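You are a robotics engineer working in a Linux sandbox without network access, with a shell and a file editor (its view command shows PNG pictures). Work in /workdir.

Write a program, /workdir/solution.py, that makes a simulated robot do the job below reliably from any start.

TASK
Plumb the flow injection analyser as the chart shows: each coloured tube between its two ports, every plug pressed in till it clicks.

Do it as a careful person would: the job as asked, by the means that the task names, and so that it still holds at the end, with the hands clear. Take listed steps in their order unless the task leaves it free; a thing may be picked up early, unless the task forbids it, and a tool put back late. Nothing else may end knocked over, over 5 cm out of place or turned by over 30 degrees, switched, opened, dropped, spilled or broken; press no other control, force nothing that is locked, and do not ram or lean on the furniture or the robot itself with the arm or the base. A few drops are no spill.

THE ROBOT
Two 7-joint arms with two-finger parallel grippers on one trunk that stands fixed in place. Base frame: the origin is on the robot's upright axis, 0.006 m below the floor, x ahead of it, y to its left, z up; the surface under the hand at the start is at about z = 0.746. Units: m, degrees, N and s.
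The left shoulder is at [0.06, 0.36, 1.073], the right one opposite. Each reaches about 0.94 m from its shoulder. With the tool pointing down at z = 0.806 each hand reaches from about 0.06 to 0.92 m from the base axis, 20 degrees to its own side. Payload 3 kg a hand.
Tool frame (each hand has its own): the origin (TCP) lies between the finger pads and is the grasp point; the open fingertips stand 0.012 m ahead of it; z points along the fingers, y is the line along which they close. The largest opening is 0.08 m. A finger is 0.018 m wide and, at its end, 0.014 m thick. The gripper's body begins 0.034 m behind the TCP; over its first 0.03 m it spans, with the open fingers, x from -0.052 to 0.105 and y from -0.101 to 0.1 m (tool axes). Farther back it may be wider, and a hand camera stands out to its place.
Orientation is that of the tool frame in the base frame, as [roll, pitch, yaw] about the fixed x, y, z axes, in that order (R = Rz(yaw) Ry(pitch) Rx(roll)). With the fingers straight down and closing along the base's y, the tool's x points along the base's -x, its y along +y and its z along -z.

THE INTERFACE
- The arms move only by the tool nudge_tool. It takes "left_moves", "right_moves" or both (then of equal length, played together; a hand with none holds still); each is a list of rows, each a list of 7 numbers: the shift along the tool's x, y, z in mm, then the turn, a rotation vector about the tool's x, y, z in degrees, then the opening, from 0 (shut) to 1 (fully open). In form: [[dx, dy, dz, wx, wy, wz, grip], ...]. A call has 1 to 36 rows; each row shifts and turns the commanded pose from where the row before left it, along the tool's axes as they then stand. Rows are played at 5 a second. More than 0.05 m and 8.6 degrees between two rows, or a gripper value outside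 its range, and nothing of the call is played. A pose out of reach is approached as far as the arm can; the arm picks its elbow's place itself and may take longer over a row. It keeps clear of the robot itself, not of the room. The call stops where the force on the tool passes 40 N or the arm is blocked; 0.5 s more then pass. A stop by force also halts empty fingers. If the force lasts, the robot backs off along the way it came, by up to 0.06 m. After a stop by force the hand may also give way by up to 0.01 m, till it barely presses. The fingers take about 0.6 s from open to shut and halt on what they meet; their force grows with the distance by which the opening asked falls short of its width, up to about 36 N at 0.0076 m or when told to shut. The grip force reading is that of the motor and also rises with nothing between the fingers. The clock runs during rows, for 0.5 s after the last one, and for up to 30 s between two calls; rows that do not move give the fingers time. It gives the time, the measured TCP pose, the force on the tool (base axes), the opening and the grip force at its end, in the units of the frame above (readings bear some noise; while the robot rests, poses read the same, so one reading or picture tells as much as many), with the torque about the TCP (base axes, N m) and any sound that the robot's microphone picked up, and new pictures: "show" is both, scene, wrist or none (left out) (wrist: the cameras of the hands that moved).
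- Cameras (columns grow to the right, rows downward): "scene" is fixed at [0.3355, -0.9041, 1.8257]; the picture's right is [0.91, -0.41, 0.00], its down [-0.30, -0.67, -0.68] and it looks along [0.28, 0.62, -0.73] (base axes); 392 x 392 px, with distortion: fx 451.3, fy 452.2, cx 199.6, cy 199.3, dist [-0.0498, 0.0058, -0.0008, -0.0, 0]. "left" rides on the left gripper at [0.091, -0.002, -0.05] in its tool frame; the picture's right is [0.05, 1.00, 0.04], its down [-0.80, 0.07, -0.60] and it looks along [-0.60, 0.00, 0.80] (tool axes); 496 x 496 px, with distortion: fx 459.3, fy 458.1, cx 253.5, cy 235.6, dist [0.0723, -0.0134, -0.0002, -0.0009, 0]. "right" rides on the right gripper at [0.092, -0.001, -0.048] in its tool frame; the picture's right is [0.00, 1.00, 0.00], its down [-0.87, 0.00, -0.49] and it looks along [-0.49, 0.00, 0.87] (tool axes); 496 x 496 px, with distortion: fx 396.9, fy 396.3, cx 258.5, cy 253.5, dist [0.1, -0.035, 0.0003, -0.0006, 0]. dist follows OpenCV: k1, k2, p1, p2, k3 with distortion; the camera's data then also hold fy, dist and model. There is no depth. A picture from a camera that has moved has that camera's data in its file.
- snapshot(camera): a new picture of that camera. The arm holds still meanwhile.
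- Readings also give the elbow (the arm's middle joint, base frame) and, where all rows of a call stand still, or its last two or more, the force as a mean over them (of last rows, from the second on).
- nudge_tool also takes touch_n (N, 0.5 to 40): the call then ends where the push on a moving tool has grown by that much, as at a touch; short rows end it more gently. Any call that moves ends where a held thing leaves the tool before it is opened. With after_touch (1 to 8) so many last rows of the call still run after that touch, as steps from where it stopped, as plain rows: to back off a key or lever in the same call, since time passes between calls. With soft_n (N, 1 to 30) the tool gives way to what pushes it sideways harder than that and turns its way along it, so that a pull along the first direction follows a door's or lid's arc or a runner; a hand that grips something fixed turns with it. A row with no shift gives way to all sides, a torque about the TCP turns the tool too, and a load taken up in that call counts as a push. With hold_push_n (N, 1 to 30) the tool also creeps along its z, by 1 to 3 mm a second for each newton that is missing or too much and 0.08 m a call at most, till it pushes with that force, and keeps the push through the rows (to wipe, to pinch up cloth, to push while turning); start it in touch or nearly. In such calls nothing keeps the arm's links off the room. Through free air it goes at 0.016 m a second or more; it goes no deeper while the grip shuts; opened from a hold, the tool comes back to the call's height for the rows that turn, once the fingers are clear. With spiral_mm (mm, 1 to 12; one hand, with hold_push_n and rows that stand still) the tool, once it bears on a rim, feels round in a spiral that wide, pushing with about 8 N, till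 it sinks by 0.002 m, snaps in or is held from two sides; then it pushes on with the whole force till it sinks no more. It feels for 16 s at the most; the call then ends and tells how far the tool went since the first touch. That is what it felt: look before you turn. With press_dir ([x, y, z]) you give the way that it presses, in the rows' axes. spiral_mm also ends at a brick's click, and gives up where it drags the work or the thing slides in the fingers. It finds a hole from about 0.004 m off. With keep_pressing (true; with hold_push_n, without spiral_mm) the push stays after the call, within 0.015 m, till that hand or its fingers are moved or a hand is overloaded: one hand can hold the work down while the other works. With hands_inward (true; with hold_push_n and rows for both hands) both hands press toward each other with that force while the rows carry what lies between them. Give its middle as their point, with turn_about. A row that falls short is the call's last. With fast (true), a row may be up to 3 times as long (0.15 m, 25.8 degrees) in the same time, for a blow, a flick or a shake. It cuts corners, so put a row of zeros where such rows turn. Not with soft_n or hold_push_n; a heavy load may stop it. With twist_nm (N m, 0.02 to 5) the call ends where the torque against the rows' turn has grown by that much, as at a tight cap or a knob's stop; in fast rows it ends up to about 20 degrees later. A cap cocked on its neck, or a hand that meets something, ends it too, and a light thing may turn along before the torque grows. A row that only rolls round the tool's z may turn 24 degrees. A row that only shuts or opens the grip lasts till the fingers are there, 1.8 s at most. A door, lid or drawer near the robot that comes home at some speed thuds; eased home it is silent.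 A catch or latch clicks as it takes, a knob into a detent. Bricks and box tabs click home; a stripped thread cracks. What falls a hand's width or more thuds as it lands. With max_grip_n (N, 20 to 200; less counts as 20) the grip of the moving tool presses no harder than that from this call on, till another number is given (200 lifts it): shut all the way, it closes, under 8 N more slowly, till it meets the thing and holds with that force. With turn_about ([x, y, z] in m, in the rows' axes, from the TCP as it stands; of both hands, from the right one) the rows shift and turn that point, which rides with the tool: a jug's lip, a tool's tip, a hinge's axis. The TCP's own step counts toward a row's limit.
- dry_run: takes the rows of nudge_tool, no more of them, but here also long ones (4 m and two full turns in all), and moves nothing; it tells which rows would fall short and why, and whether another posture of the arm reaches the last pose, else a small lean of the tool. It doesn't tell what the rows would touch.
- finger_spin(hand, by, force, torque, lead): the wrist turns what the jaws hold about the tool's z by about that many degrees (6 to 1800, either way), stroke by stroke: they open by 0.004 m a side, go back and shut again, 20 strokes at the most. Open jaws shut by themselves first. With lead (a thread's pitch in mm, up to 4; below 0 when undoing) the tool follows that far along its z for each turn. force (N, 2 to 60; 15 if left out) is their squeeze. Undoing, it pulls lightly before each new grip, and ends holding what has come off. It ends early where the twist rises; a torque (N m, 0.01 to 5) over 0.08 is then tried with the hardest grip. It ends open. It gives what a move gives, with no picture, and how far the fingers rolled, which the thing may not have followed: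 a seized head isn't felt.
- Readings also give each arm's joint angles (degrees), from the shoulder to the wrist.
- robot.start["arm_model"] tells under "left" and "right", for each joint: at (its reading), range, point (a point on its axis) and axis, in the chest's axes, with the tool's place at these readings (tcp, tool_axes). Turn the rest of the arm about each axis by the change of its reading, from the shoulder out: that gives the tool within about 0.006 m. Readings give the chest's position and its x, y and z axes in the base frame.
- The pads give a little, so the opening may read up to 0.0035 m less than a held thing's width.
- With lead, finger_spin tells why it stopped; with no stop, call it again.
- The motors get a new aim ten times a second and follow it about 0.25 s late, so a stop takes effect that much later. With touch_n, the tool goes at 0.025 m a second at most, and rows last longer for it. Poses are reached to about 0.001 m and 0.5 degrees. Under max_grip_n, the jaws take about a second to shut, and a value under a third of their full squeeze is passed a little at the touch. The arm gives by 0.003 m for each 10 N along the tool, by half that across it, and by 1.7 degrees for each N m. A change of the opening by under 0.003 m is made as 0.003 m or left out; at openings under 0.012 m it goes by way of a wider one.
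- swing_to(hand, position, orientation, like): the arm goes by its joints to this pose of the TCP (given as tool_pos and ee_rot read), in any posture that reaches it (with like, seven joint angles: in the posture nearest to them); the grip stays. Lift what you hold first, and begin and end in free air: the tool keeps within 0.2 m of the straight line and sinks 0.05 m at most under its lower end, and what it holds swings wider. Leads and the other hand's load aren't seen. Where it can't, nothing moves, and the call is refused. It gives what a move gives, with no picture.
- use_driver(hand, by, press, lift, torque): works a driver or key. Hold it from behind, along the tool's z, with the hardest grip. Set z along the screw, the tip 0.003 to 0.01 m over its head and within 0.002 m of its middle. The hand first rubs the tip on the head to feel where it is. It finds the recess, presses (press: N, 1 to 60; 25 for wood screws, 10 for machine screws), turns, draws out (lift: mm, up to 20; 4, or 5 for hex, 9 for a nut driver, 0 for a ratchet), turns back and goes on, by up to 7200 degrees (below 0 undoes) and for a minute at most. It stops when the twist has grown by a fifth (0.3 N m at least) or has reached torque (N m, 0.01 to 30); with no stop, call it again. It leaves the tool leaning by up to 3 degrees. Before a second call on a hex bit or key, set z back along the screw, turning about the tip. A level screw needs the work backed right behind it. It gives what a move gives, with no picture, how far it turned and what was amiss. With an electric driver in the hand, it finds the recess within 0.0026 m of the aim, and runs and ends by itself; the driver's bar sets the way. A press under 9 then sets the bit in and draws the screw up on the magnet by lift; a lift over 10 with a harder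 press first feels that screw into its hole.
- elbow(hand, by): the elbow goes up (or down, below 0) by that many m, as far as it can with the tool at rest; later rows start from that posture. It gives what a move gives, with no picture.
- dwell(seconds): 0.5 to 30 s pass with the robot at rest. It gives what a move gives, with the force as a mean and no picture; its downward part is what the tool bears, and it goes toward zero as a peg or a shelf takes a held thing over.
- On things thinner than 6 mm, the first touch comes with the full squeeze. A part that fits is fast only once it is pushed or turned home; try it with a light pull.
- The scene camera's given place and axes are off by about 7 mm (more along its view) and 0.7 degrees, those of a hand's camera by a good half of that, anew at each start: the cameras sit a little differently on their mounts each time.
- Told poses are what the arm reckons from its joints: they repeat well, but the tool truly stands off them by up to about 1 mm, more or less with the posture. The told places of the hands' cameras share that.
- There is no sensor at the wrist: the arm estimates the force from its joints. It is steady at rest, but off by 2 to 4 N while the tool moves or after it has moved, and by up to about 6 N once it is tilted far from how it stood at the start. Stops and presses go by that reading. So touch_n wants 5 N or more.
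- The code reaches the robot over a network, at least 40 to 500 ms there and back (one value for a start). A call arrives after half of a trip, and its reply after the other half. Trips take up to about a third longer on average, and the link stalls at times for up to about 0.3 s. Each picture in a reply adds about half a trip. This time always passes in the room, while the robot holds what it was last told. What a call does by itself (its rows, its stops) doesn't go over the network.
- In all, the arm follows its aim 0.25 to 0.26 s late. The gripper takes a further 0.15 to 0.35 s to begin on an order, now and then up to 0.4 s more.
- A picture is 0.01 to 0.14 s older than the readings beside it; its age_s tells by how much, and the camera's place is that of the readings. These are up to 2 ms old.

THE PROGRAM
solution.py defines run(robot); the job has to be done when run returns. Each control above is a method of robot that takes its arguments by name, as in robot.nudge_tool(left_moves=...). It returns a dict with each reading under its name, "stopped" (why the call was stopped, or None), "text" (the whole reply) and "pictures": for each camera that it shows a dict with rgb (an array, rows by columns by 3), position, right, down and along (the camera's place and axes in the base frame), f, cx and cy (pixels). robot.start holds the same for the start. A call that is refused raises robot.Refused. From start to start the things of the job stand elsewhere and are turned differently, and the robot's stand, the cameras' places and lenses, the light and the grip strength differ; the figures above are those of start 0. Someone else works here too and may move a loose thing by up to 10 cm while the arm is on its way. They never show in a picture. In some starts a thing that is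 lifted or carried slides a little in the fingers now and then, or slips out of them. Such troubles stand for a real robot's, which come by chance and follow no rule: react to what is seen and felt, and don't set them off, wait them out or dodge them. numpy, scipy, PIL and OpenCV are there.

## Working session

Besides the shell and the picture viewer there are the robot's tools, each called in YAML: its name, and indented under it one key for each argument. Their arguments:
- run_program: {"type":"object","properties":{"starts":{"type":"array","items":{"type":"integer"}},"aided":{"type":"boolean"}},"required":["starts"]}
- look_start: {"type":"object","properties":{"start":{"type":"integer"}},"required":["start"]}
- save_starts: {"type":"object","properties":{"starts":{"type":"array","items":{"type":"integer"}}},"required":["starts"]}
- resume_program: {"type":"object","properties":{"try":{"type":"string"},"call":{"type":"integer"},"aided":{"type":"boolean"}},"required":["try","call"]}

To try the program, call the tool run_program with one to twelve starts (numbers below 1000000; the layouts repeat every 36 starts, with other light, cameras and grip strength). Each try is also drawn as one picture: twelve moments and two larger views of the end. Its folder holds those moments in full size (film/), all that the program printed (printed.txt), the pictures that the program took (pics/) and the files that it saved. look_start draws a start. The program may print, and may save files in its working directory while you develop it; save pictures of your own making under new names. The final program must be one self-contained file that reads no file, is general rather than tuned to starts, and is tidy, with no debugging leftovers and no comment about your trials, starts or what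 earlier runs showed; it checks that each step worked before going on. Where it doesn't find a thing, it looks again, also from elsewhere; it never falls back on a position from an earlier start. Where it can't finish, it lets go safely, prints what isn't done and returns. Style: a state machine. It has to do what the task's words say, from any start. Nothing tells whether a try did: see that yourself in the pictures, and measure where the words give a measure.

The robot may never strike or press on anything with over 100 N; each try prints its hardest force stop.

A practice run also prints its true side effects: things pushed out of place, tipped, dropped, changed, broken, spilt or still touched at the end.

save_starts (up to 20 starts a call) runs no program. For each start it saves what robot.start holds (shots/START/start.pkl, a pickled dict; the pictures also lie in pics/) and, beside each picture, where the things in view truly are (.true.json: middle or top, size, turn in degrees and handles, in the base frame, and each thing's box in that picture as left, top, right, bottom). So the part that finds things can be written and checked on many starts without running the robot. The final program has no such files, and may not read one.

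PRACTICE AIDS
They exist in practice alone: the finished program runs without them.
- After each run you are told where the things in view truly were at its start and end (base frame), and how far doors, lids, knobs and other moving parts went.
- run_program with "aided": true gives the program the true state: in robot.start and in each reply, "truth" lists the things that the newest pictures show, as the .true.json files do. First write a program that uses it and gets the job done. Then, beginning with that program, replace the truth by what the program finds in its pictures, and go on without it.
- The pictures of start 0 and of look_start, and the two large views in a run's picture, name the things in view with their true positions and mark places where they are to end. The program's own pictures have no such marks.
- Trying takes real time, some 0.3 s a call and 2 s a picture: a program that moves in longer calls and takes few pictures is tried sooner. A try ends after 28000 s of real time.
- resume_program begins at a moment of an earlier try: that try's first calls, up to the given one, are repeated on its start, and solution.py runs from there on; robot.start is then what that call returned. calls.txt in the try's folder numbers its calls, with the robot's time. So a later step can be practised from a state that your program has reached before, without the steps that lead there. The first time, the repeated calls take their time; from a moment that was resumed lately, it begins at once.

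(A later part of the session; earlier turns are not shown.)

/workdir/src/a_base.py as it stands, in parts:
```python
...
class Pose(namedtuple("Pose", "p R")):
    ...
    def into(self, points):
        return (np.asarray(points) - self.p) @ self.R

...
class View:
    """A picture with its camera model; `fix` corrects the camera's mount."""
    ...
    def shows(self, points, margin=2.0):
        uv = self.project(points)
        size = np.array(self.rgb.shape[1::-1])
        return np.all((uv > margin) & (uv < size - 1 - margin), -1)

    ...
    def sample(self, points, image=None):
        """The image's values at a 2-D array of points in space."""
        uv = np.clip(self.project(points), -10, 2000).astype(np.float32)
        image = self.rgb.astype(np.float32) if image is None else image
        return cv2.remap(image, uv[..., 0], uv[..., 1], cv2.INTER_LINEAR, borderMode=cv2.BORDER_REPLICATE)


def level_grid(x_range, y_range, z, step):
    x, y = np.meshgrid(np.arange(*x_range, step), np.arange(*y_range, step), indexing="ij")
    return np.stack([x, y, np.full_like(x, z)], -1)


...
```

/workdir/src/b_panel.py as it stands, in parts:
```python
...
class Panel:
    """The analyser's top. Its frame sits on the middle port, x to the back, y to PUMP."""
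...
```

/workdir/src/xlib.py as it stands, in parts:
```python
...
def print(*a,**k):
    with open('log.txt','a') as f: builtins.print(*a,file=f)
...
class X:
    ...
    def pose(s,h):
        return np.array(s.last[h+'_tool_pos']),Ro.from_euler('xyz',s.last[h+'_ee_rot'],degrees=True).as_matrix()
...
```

```bash
cd /workdir; cat vl.py; cat mont.py; ls runs/008_start0 runs/009_start0 runs/005_start0 runs/006_start0; cat src/e5.py; cat src/e6.py; cat t_panel.py
```

```text
import numpy as np,cv2,pickle,json
from scipy.spatial.transform import Rotation as Ro
from PIL import Image
def L(f): return pickle.load(open(f,'rb'))
def K(p): return np.array([[p['f'],0,p['cx']],[0,p['fy'],p['cy']],[0,0,1.]])
def Rc(p): return np.array([p['right'],p['down'],p['along']])
def proj(p,P):
    P=np.asarray(P,float); c=(P-p['position'])@Rc(p).T
    x=c[...,0]/c[...,2];y=c[...,1]/c[...,2];k1,k2,p1,p2,k3=p['dist'];r=np.minimum(x*x+y*y,1.5)
    d=1+k1*r+k2*r*r
    return np.stack([p['f']*(x*d+2*p1*x*y+p2*(r+2*x*x))+p['cx'],p['fy']*(y*d+p1*(r+2*y*y)+2*p2*x*y)+p['cy']],-1)
def ray(p,uv):
    u=cv2.undistortPoints(np.array(uv,float).reshape(-1,1,2),K(p),np.array(p['dist'],float)).reshape(-1,2)
    d=np.c_[u,np.ones(len(u))]@Rc(p); return d/np.linalg.norm(d,axis=1)[:,None]
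def onz(p,uv,z):
    d=ray(p,uv); return p['position']+d*((z-p['position'][2])/d[:,2])[:,None]
def rect(p,o,ex,ey,xr,yr,res,grid=0.01):
    xs=np.arange(xr[0],xr[1],res);ys=np.arange(yr[0],yr[1],res)
    P=np.array(o)+xs[None,:,None]*np.array(ex)+ys[:,None,None]*np.array(ey)
    uv=proj(p,P).astype(np.float32); im=cv2.remap(p['rgb'],uv[...,0],uv[...,1],cv2.INTER_CUBIC)
    if grid:
        ov=im.copy()
        for g in np.arange(np.ceil(xr[0]/grid)*grid,xr[1],grid):
            u=int(round((g-xr[0])/res)); cv2.line(ov,(u,0),(u,len(ys)),(0,255,255),1); cv2.putText(im,f'{g*1000:.0f}',(u,10),0,0.35,(255,0,0))
        for g in np.arange(np.ceil(yr[0]/grid)*grid,yr[1],grid):
            u=int(round((g-yr[0])/res)); cv2.line(ov,(0,u),(len(xs),u),(0,255,255),1); cv2.putText(im,f'{g*1000:.0f}',(0,u),0,0.35,(255,0,0))
        im=cv2.addWeighted(im,.75,ov,.25,0)
    return im
def pose(p,h):
    s=p['state']; return np.array(s[h+'_tool_pos']),Ro.from_euler('xyz',s[h+'_ee_rot'],degrees=True).as_matrix()
def tri(ps,uvs):
    A=np.zeros((3,3));b=np.zeros(3)
    for p,uv in zip(ps,uvs):
        d=ray(p,uv)[0];M=np.eye(3)-np.outer(d,d);A+=M;b+=M@p['position']
    return np.linalg.solve(A,b)
def save(im,f='v/a.png'): Image.fromarray(im).save(f)
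import sys,glob,pickle,numpy as np
from PIL import Image,ImageDraw
# usage: mont.py out cols size files...
out,cols,size=sys.argv[1],int(sys.argv[2]),int(sys.argv[3]); fs=sys.argv[4:]
W=Image.new('RGB',(size*cols,size*((len(fs)+cols-1)//cols)))
for i,f in enumerate(fs):
    im=Image.fromarray(pickle.load(open(f,'rb'))['rgb']) if f.endswith('pkl') else Image.open(f).convert('RGB')
    im=im.resize((size,size),Image.LANCZOS); ImageDraw.Draw(im).text((3,3),f.split('/')[-1].rsplit('.',1)[0],fill=(255,0,255))
    W.paste(im,(i%cols*size,i//cols*size))
W.save(out)
runs/005_start0:
00_right.pkl
01_right.pkl
02_left.pkl
03_left.pkl
04_left.pkl
05_left.pkl
06_left.pkl
07_left.pkl
08_left.pkl
09_left.pkl
10_left.pkl
11_left.pkl
calls.txt
film
film.png
pics
printed.txt
solution.py

runs/006_start0:
00_right.pkl
01_right.pkl
02_right.pkl
03_left.pkl
04_left.pkl
05_right.pkl
06_scene.pkl
07_left.pkl
08_right.pkl
09_left.pkl
10_right.pkl
11_left.pkl
12_right.pkl
calls.txt
film
film.png
pics
printed.txt
solution.py

runs/008_start0:
00_right.pkl
01_left.pkl
02_left.pkl
03_right.pkl
04_left.pkl
05_right.pkl
06_right.pkl
07_left.pkl
08_right.pkl
09_scene.pkl
10_left.pkl
11_left.pkl
12_scene.pkl
calls.txt
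film
film.png
log.txt
pics
printed.txt
solution.py

runs/009_start0:
00_left.pkl
01_left.pkl
02_left.pkl
03_left.pkl
04_left.pkl
05_left.pkl
06_left.pkl
07_left.pkl
08_left.pkl
09_left.pkl
10_left.pkl
11_left.pkl
calls.txt
film
film.png
log.txt
pics
printed.txt
solution.py
def hand(x,c):
    RB=ori(-75,50);a=RB[:,2];RA=frame(Ro.from_rotvec(a*np.radians(30)).apply(RB[:,0]),a)
    H=c+a*0.012-RA[:,2]*0.0065
    both(x,{'right':(H,RA),'left':(c-a*0.12,RB)})
    x.move('left',c-a*0.06,RB,g=0.5); tr(x.snap('left'),'orange')
    x.move('left',c-a*0.011,RB,step=0.008); x.snap('left')
    x.move('left',g=0)
    x.move('right',g=0.35)
    x.move('right',H+a*0.04-RA[:,2]*0.03,RA,step=0.015); x.log('left'); tr(x.snap('right'),'orange');x.snap('left')
def pick(x,c,yaw):
    R=ori(yaw+180,0)
    P=np.array([c[0],c[1],0.7595])+R[:,0]*0.012
    x.move('right',P+[0,0,.05],R,g=0.35); x.snap('right')
    x.move('right',P,R,step=0.01)
    x.move('right',g=0)
    return P
def run(robot):
    x=X(robot)
    x.move('right',[.53,-.42,.86],ori(70,0),g=0.35)
    P=pick(x,[0.533,-0.42],-33)
    x.move('right',P+[-.05,0.05,.25],ori(100,0),step=0.03)
    hand(x,np.array([0.42,0,1.02]))
    both(x,{'right':([.36,-.27,.9],ori(80,0)),'left':([.38,-.05,.99],ori(-20,0))})
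    x.move('left',[.38,-.04,.95],step=0.02)
    x.move('left',[.42,.06,.86],step=0.02);x.snap('right')
    x.move('left',[.45,.11,.84],step=0.02)
    p=x.snap('right');tr(p,'orange');x.snap('left')
    c,yaw=min(plugs(p,'orange'),key=lambda t:t[0][2])
    P=pick(x,c,yaw); x.snap('scene')
    T=port(2,2)
    both(x,{'right':(P+[0,0,.12],ori(60,0)),'left':([.45,.09,.9],ori(-20,0))})
    both(x,{'right':(T+hd(-20-130)*.185+[0,0,.06],ori(30,0)),'left':(T+[0,0,.06],ori(-20,0))})
    x.snap('left')
    x.move('left',T+[0,0,.037],ori(-20,0),step=0.006);tr(x.snap('left'),'orange');x.snap('scene');print(T)
    print(robot.dry_run(left_moves=[[0,0,-100,0,0,0,0],[-500,0,0,0,0,0,0]]))
    print(robot.dry_run(left_moves=[[0,0,-100,0,0,0,0]]))
def run(robot):
    x=X(robot); x.g['left']=0
    T=port(2,2);R=ori(-20,0)
    x.move('left',[.5,0.03,.86],R,step=0.02)
    x.move('left',T+[0,0,.06],R,step=0.02)
    x.move('left',T+[0,0,.036],R,step=0.008);p=x.snap('left');tr(p,'orange');print(T)
    c=max(plugs(p,'orange'),key=lambda t:t[0][2])[0]
    off=c-x.pose('left')[0];off[2]=0
    for dy in [5,3,2,1,0]:
        Q=T-off+[0,dy/1000,0]
        x.move('left',Q+[0,0,.035],R,step=0.004,tag=f'--- dy {dy}')
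        x.move('left',Q+[0,0,.018],R,step=0.001,touch_n=6);tr(x.snap('left'),'orange')
        if x.pose('left')[0][2]<T[2]+.027: break
        x.move('left',Q+[0,0,.036],R,step=0.004)
    for f in [8,14,20,26]:
        x.last=robot.nudge_tool(left_moves=[[0,0,0,0,0,0,0]]*4,hold_push_n=f);x.log('left',f'push {f}')
        if 'click' in x.last['text']: print({k:v for k,v in x.last.items() if k not in('truth','text') and not k.startswith(('left_','right_'))})
    tr(x.snap('left'),'orange')
    for i in range(9):
        x.last=robot.nudge_tool(left_moves=[[0,0,-1.5,0,0,0,0]]*2);x.log('left',f'pull {i}')
    tr(x.snap('left'),'orange')
    for d in [(3,0),(0,-4)]:
        Q=T-off+[d[0]/1000,d[1]/1000,0]
        x.move('left',Q+[0,0,.04],R,step=0.004)
        x.move('left',Q+[0,0,.034],R,step=0.004,tag=f'--- spiral {d}')
        x.last=robot.nudge_tool(left_moves=[[0,0,0,0,0,0,0]]*4,hold_push_n=26,spiral_mm=5);x.log('left');tr(x.snap('left'),'orange')
        x.move('left',x.pose('left')[0]+[0,0,.025],step=0.002);tr(x.snap('left'),'orange')
exec(open('src/a_base.py').read()+open('src/b_panel.py').read())
import glob,pickle,time,re
np.set_printoptions(precision=4,suppress=True,linewidth=200)
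for s in [0,1,2,3,5,6,7,9,15,16,20,22]:
    fs=sorted(glob.glob(f'runs/007_start{s}/*.pkl'))
    V=[View(pickle.load(open(f,'rb')),f.split('_')[-1][:-4],np.zeros(6)) for f in fs]
    t=time.time()
    p=find_panel(V[:2],0.785); ok=p is not None
    if p is None: p=find_panel(V[:5],0.785)
    p,fx,m=calibrate(V,p)
    p,fx,m=calibrate(V,p)
    tz=[float(z) for z in re.findall(r'touch \w+ \[\S+ \S+ (\S+)\]',open(f'runs/007_start{s}/printed.txt').read())]
    print(s,ok,p.values,'h',p.z-np.array(tz)+.012,np.round(fx['left'][:3]*1000,1),np.round(fx['right'][:3]*1000,1),'%.3f %.1fs'%(m,time.time()-t))
    pickle.dump((p.values,fx,np.mean(tz)-.012),open(f'v/cal{s}.pkl','wb'))
```

View /workdir/start0/pics/000_scene.png

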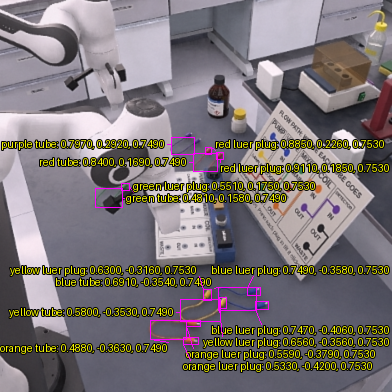

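```bash
cd /workdir; python mont.py v/m.png 4 400 runs/007_start0/0[0-4]*.pkl runs/007_start1/0[0-2]*.pkl runs/007_start16/0[01]*.pkl runs/007_start7/0[01]*.pkl; python mont.py v/m2.png 4 400 runs/008_start0/0[0-8]*.pkl runs/008_start0/1[01]*.pkl runs/009_start0/00*.pkl
```

```text
(no output)
```

View /workdir/v/m.png

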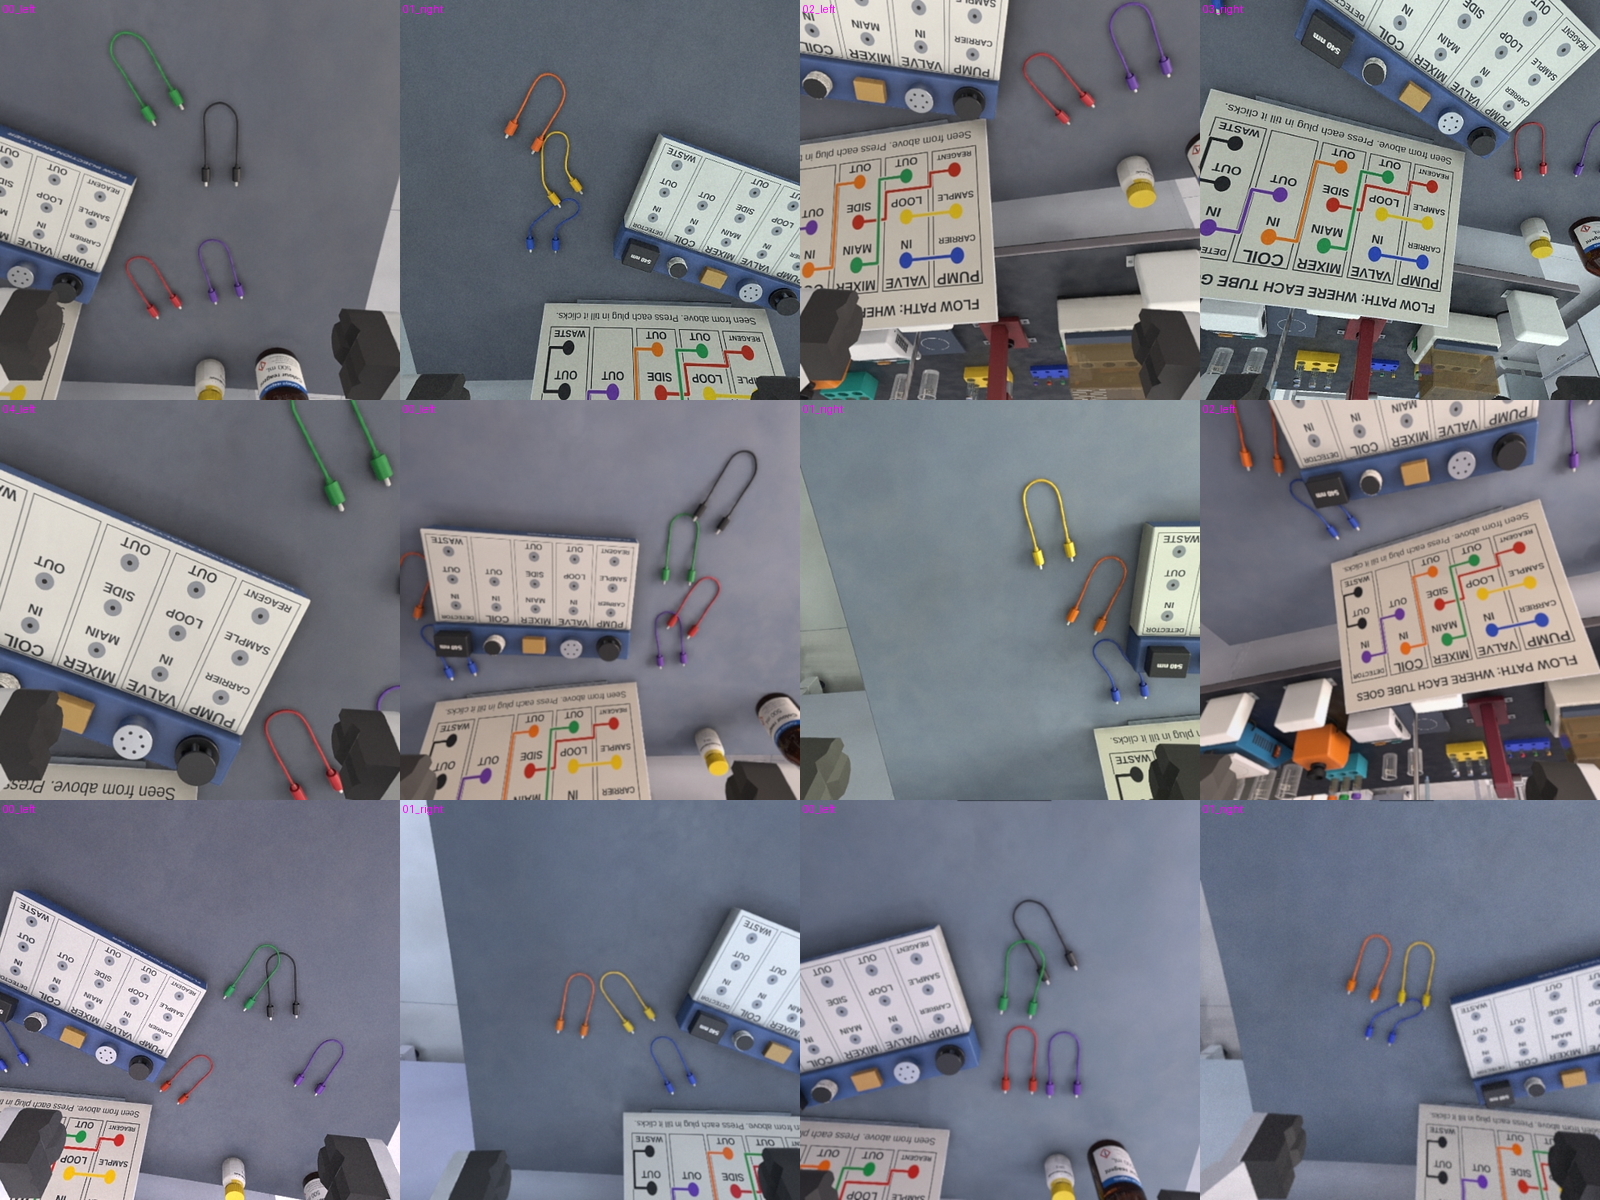

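View /workdir/v/m2.png

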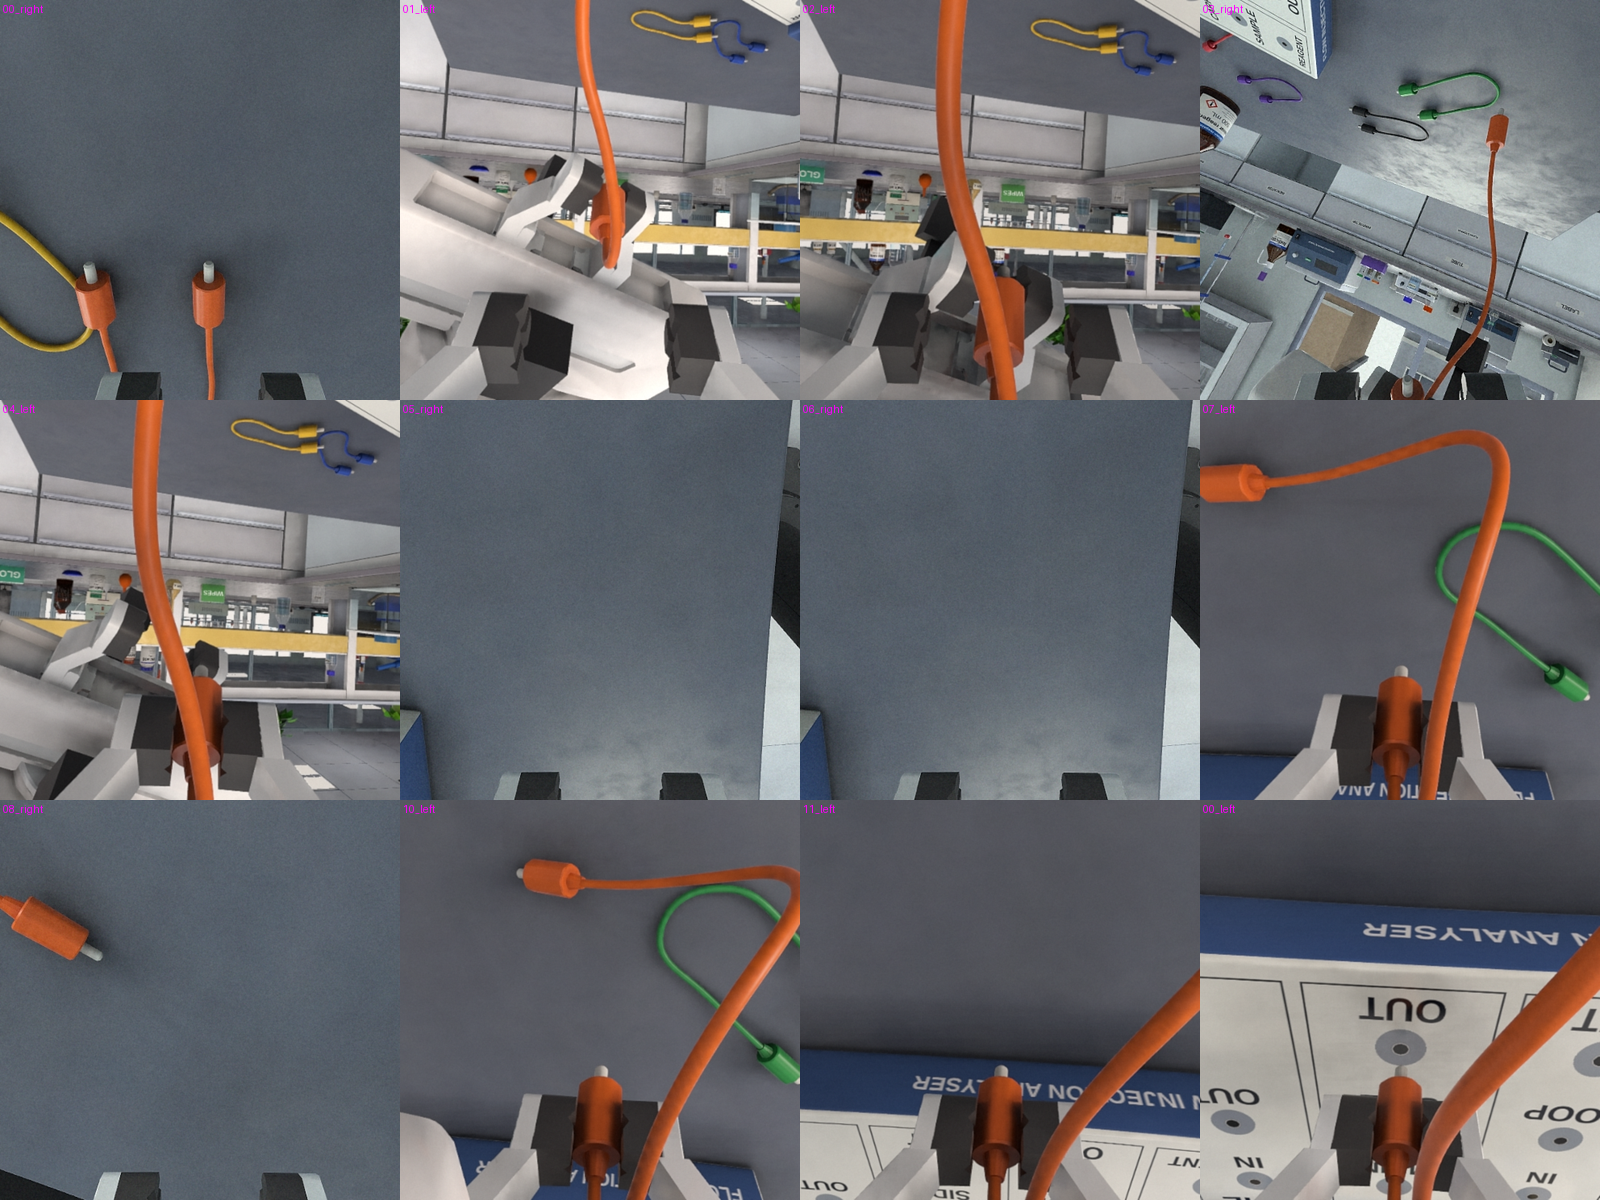

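```bash
cd /workdir; python - <<'E'
import pickle,numpy as np
s=pickle.load(open('shots/0/start.pkl','rb'))
print({k:v for k,v in s.items() if k not in('pictures','text','arm_model')})
print(s['arm_model'])
print({k:v for k,v in s['pictures']['left'].items() if k!='rgb'})
E
cat t_kin.py; cat runs/009_start0/log.txt | cut -c1-260 | grep -v snap | sed -n 1,200p | grep -E "push|spiral|dy 1|dy 0|pull [0-3]" ; python mont.py v/m.png 3 520 runs/008_start0/09_scene.pkl runs/008_start0/12_scene.pkl runs/006_start0/06_scene.pkl
```

```text
{'stopped': None, 'time': 0.0, 'left_tool_pos': [0.5474, 0.1708, 1.1123], 'left_ee_rot': [180.0, 0.0, -179.9], 'left_ft_force': [0.0, 0.0, 0.0], 'left_ft_torque': [0.0, 0.0, 0.0], 'left_width': 0.08, 'left_grasp_force': 0.1, 'left_joint angles': [16.1, -5.9, 5.0, 119.2, 0.5, 66.6, 20.9], 'left_elbow': [0.1049, 0.3398, 1.396], 'right_tool_pos': [0.525, -0.2554, 1.0757], 'right_ee_rot': [180.0, 0.0, 180.0], 'right_ft_force': [0.0, 0.0, 0.0], 'right_ft_torque': [0.0, 0.0, 0.0], 'right_width': 0.08, 'right_grasp_force': 0.1, 'right_joint angles': [6.2, -12.3, 6.2, 131.6, 1.5, 60.6, 11.4], 'right_elbow': [0.0719, -0.35, 1.399], 'chest position': [-0.0, -0.0002, 1.0731], 'chest axes': [[1.0, 0.0003, 0.0], [-0.0003, 1.0, 0.0], [0.0, 0.0, 1.0]]}
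{'left': {'at': [16.08, -5.91, 4.97, 119.24, 0.55, 66.63, 20.86], 'range': [[-164.0, 164.0], [-99.0, 99.0], [-164.0, 164.0], [6.0, 174.0], [-164.0, 164.0], [-33.0, 179.0], [-209.0, 119.0]], 'point': [[0.06, 0.36, 0.0], [0.06, 0.36, 0.0], [0.0288, 0.369, 0.3143], [0.1053, 0.3395, 0.3228], [0.4652, 0.2019, 0.2463], [0.4652, 0.2019, 0.2463], [0.5475, 0.1707, 0.1393]], 'axis': [[0.0, 0.0, -1.0], [0.277, 0.9609, 0.0], [0.0989, -0.0285, -0.9947], [0.3588, 0.9334, 0.0089], [-0.8582, 0.3261, 0.3964], [0.3552, 0.9348, 0.0002], [-0.0003, 0.0, 1.0]], 'slides': [False, False, False, False, False, False, False], 'tcp': [0.5475, 0.1707, 0.0393], 'tool_axes': [[-1.0, -0.0009, -0.0003], [-0.0009, 1.0, 0.0], [0.0003, 0.0, -1.0]]}, 'right': {'at': [6.19, -12.32, 6.16, 131.63, 1.54, 60.63, 11.43], 'range': [[-164.0, 164.0], [-99.0, 99.0], [-164.0, 164.0], [6.0, 174.0], [-164.0, 164.0], [-33.0, 179.0], [-209.0, 119.0]], 'point': [[0.06, -0.36, 0.0], [0.06, -0.36, 0.0], [-0.007, -0.3673, 0.3087], [0.0717, -0.3498, 0.3262], [0.4389, -0.2731, 0.2097], [0.4389, -0.2731, 0.2097], [0.5251, -0.2556, 0.1027]], 'axis': [[0.0, 0.0, 1.0], [-0.1078, 0.9942, 0.0], [-0.2121, -0.023, 0.977], [-0.2114, 0.9771, -0.0229], [0.854, 0.1733, -0.4905], [-0.1986, 0.9801, 0.0005], [-0.0002, 0.0005, -1.0]], 'slides': [False, False, False, False, False, False, False], 'tcp': [0.5251, -0.2556, 0.0027], 'tool_axes': [[-1.0, -0.0005, 0.0002], [-0.0005, 1.0, 0.0005], [-0.0002, 0.0005, -1.0]]}}
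{'position': array([0.4568, 0.1685, 1.1624]), 'right': array([-0.0523,  0.9979, -0.039 ]), 'down': array([0.798 , 0.0653, 0.5992]), 'along': array([ 6.004e-01,  2.000e-04, -7.997e-01]), 'f': 459.3, 'cx': 253.5, 'cy': 235.6, 'fy': 458.1, 'dist': array([ 0.0723, -0.0134, -0.0002, -0.0009,  0.    ]), 'model': 'radial', 'age_s': 0.024}
exec(''.join(open(f'src/{n}.py').read() for n in['a_base','b_panel','e_kin']))
import pickle,time
st=pickle.load(open('shots/0/start.pkl','rb'))
chest=Pose(np.array(st['chest position']),np.array(st['chest axes']).T)
C={h:Chain(st['arm_model'][h],chest) for h in HANDS}
def ik(h,pose):
    s=1 if h=='left' else -1;c=C[h];y=yaw_of(pose.R,s)
    path=[Pose(c.tool.p+(pose.p-c.tool.p)*t,pointing(unit(-UP*(1-t)+pose.R[:,2]*t),y*t)) for t in np.linspace(0,1,12)]
    q=c.follow(path,c.home)
    return None if q is None else (np.degrees(q).round().astype(int).tolist(),round(c.ease(q)))
if __name__=='__main__':
  t=time.time()
  print(ik('right',Pose(np.array([.45,0,1.05]),fingers_down(70,40))),time.time()-t)
  for P in [(.45,0,1.03),(.55,-0.1,.93),(.68,0.15,.93)]:
    P=np.array(P)
    for az in [-10,-30,-45,-60]:
        RB=fingers_down(az+180,-52);a=RB[:,2]
        print(P,az,'B',ik('left',Pose(P,RB)))
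        for roll in [0,30,50]:
            z=turn(a,roll)@-RB[:,0]
            print('      A',roll,z.round(2),ik('right',Pose(P,frame(z,a))))
  for P in [(.93,.29,.745),(.91,.18,.76),(.85,0.06,.75)]:
    print(P,[(t,ik('left',Pose(np.array(P),fingers_down(0,t)))) for t in (0,15,25)])
[48s t=50.4] --- dy 1 left [0.6253, -0.0184, 0.826] [-180.0, 0.0, 160.0] F [0.1, 1.6, -0.3] w 0.0126 36.2  [38, 41, -4, 96, 4, 43, 11]
[59s t=55.2] --- dy 0 left [0.6255, -0.0194, 0.8257] [-180.0, -0.1, 160.0] F [-0.8, 1.1, 0.1] w 0.0126 35.3  [38, 41, -4, 96, 4, 43, 12]
[71s t=60.7] push 8 left [0.6259, -0.0194, 0.8189] [-180.0, 0.0, 160.0] F [-4.1, 2.2, 8.2] w 0.0126 35.8  [37, 42, -4, 95, 4, 43, 12]
[74s t=62.0] push 14 left [0.6261, -0.0204, 0.8166] [-179.9, 0.1, 160.0] F [-2.8, -0.3, 9.5] w 0.0126 35.6  [37, 42, -4, 95, 4, 42, 11]
[77s t=63.4] push 20 left [0.6268, -0.021, 0.8143] [-179.9, 0.3, 160.0] F [-4.6, 0.5, 18.2] w 0.0126 36.2  [37, 43, -4, 95, 4, 42, 12]
[80s t=64.8] push 26 left [0.6278, -0.0212, 0.8131] [-179.9, 0.6, 160.0] F [-6.0, 2.6, 24.7] w 0.0126 35.8  [37, 43, -4, 95, 4, 42, 12]
[83s t=65.9] pull 0 left [0.6278, -0.0211, 0.8131] [-179.7, 0.8, 160.0] F [-3.6, 0.6, 19.5] w 0.0126 36.5  [37, 43, -4, 95, 4, 41, 11]
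[84s t=66.9] pull 1 left [0.6278, -0.0211, 0.813] [-179.7, 0.8, 160.0] F [-0.9, -1.2, 13.3] w 0.0126 36.0  [37, 43, -4, 95, 4, 41, 11]
[85s t=67.8] pull 2 left [0.6278, -0.0211, 0.813] [-179.7, 0.8, 160.0] F [1.4, -3.0, 7.5] w 0.0126 36.2  [37, 43, -4, 95, 4, 41, 11]
[87s t=68.8] pull 3 left [0.6274, -0.0208, 0.8131] [-179.7, 0.7, 160.0] F [3.4, -4.1, 2.1] w 0.0126 36.1  [37, 43, -4, 95, 4, 41, 11]
[103s t=75.7] --- spiral (3, 0) left [0.628, -0.019, 0.8249] [-179.9, 0.1, 160.0] F [-0.9, 0.2, 0.3] w 0.0126 35.6  [37, 42, -4, 95, 4, 43, 11]
[130s t=87.5] --- spiral (0, -4) left [0.6253, -0.0237, 0.8261] [-179.8, 0.0, 160.1] F [0.1, 0.4, 0.3] w 0.0126 36.4  [37, 42, -3, 95, 4, 44, 12]
```

View /workdir/v/m.png

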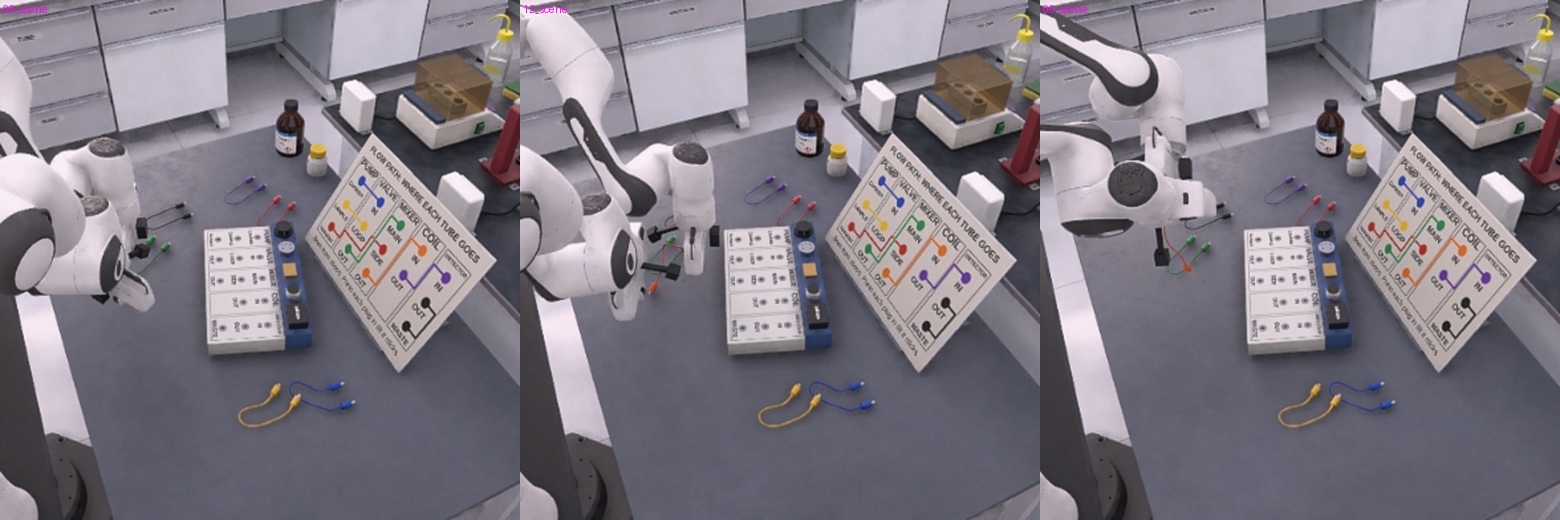

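```bash
cd /workdir; cat > off.py <<'E'
import glob,pickle,time,re,os,sys
MODS=sorted(f for f in glob.glob('/workdir/src/[a-y]_*.py'))
for _f in MODS: exec(compile(open(_f).read(),_f,'exec'))
from PIL import Image
np.set_printoptions(precision=4,suppress=True,linewidth=200)
S7=[0,1,2,3,5,6,7,9,15,16,20,22]
def L(f): return pickle.load(open(f,'rb'))
def load7(s):
    pv,fx,tz=L(f'v/cal{s}.pkl')
    fs=sorted(glob.glob(f'runs/007_start{s}/*.pkl'))
    V=[View(L(f),h,fx[h]) for f in fs for h in [f.split('_')[-1][:-4]] if h in fx]
    return V,Panel(pv),tz
def save(im,f='v/a.png'): Image.fromarray(np.clip(im,0,255).astype(np.uint8)).save(f)
def rect(v,pose,xr,yr,res,grid=0.02):
    g=pose.out(level_grid(xr,yr,0,res)); im=np.ascontiguousarray(v.sample(g)*v.shows(g)[...,None]).astype(np.uint8)
    if grid:
        ov=im.copy()
        for t in np.arange(np.ceil(yr[0]/grid)*grid,yr[1],grid):
            u=int(round((t-yr[0])/res)); cv2.line(ov,(u,0),(u,9999),(0,255,255),1); cv2.putText(im,f'{t*1000:.0f}',(u,10),0,0.35,(255,0,0))
        for t in np.arange(np.ceil(xr[0]/grid)*grid,xr[1],grid):
            u=int(round((t-xr[0])/res)); cv2.line(ov,(0,u),(9999,u),(0,255,255),1); cv2.putText(im,f'{t*1000:.0f}',(0,u),0,0.35,(255,0,0))
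        im=cv2.addWeighted(im,.8,ov,.2,0)
    return im
def tile(ims,cols):
    ims=[np.dstack([i]*3) if i.ndim==2 else i for i in ims]
    ims=ims+[ims[0]*0]*(-len(ims)%cols)
    return np.vstack([np.hstack(ims[i:i+cols]) for i in range(0,len(ims),cols)])
E
python - <<'E'
from off import *
V,p,tz=load7(0)
print(len(V),p.values,tz)
save(tile([rect(V[i],p.pose,(-.11,.17),(-.22,.22),0.0006) for i in (3,5,6,7,8,9)],2))
for i in (3,5,6,7,8,9): print(i,p.pose.into(V[i].eye.p))
E
```

```text
10 [  0.6716  -0.0359   0.7914 -19.2014   0.0489   0.0685] 0.7461
3 [-0.0723 -0.134   0.4749]
5 [-0.1105  0.259   0.2269]
6 [0.0218 0.1121 0.2879]
7 [-0.1352  0.0462  0.337 ]
8 [ 0.0109 -0.1058  0.2183]
9 [0.0284 0.0846 0.2785]
```

View /workdir/v/a.png

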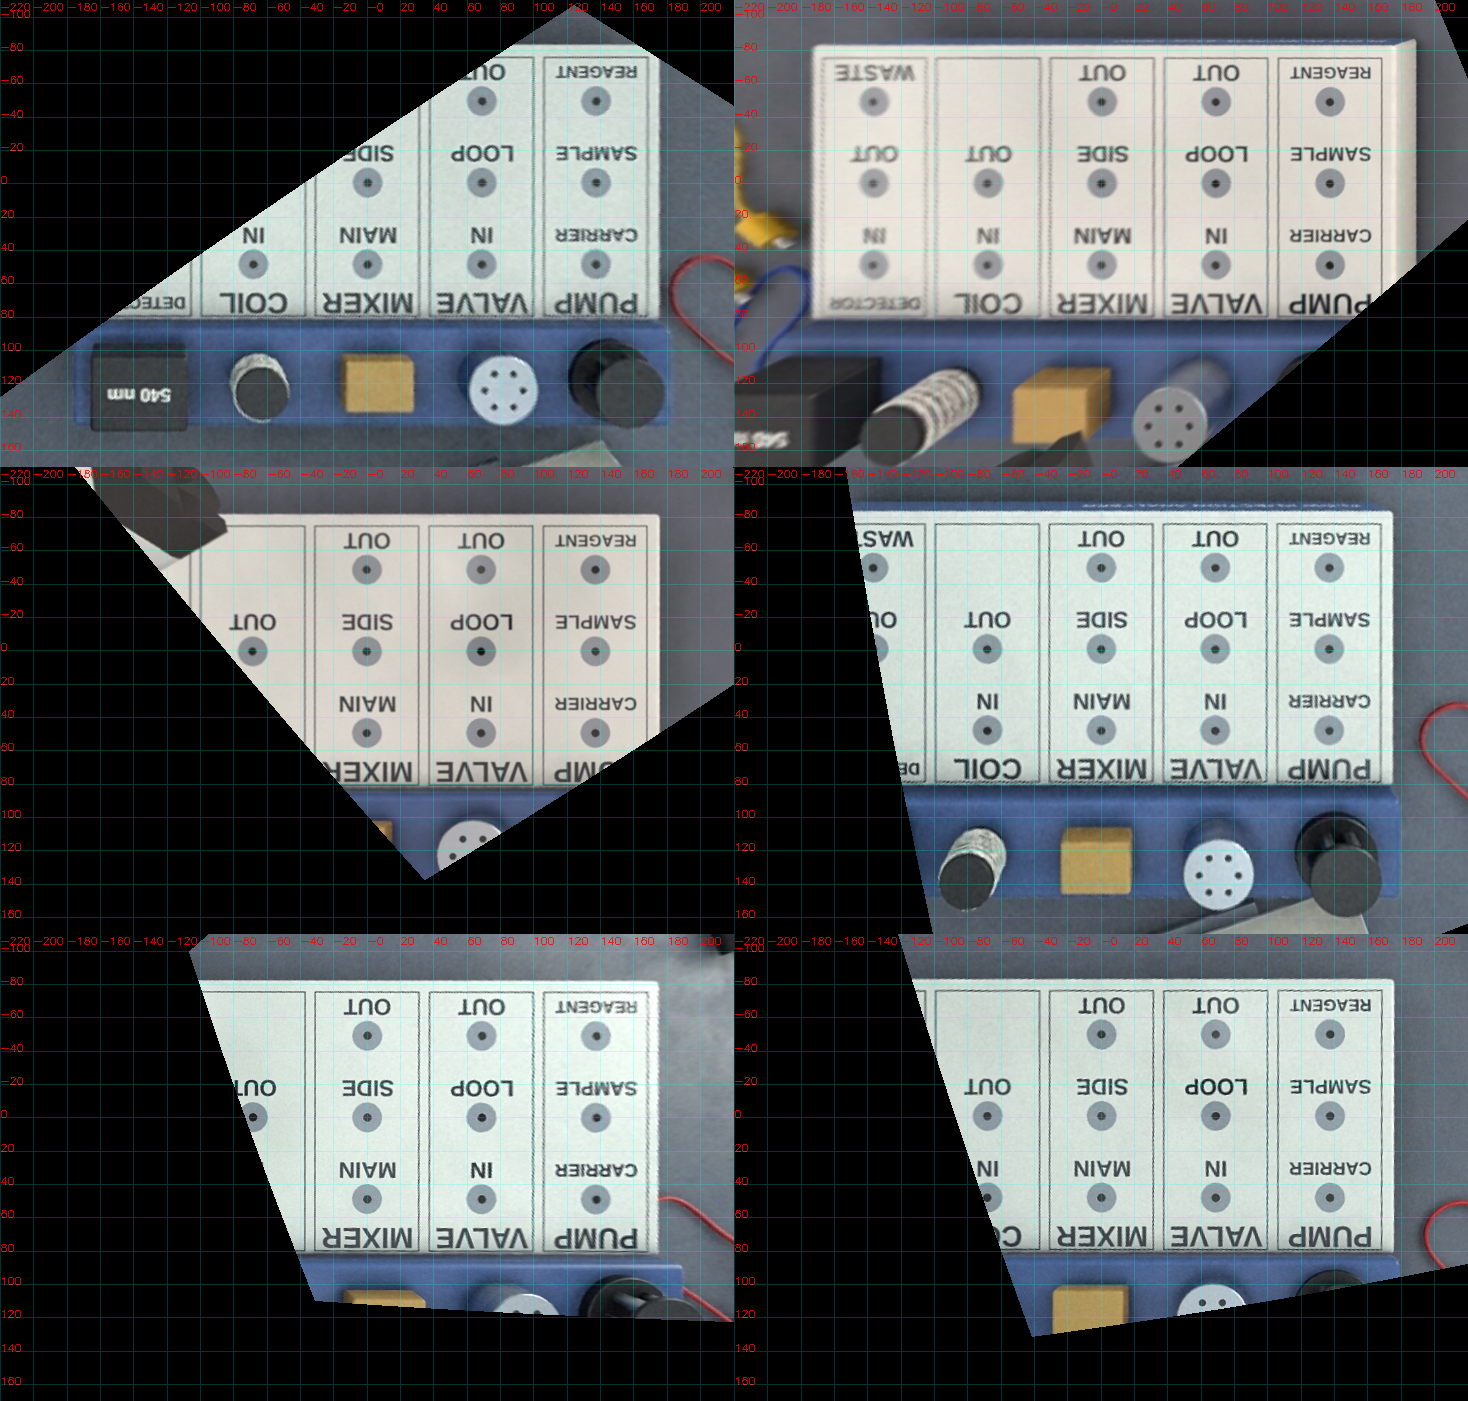

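```bash
cd /workdir; python mont.py v/m.png 6 300 $(for s in 0 1 2 3 5 6 7 9 15 16 20 22; do ls runs/007_start$s/0[23]*.pkl; done); python - <<'E'
from off import *
import json
for s in range(24):
    for c in('scene','left','right'):
        t=json.load(open(glob.glob(f'shots/{s}/pics/*{c}.true.json')[0]))
        t=t if isinstance(t,list) else t.get('things',t)
        for o in t:
            if 'luer' not in o['name'] and 'tube' not in o['name'] and s<4: print(s,c,{k:v for k,v in o.items() if k!='box'})
E
```

```text
(no output)
```

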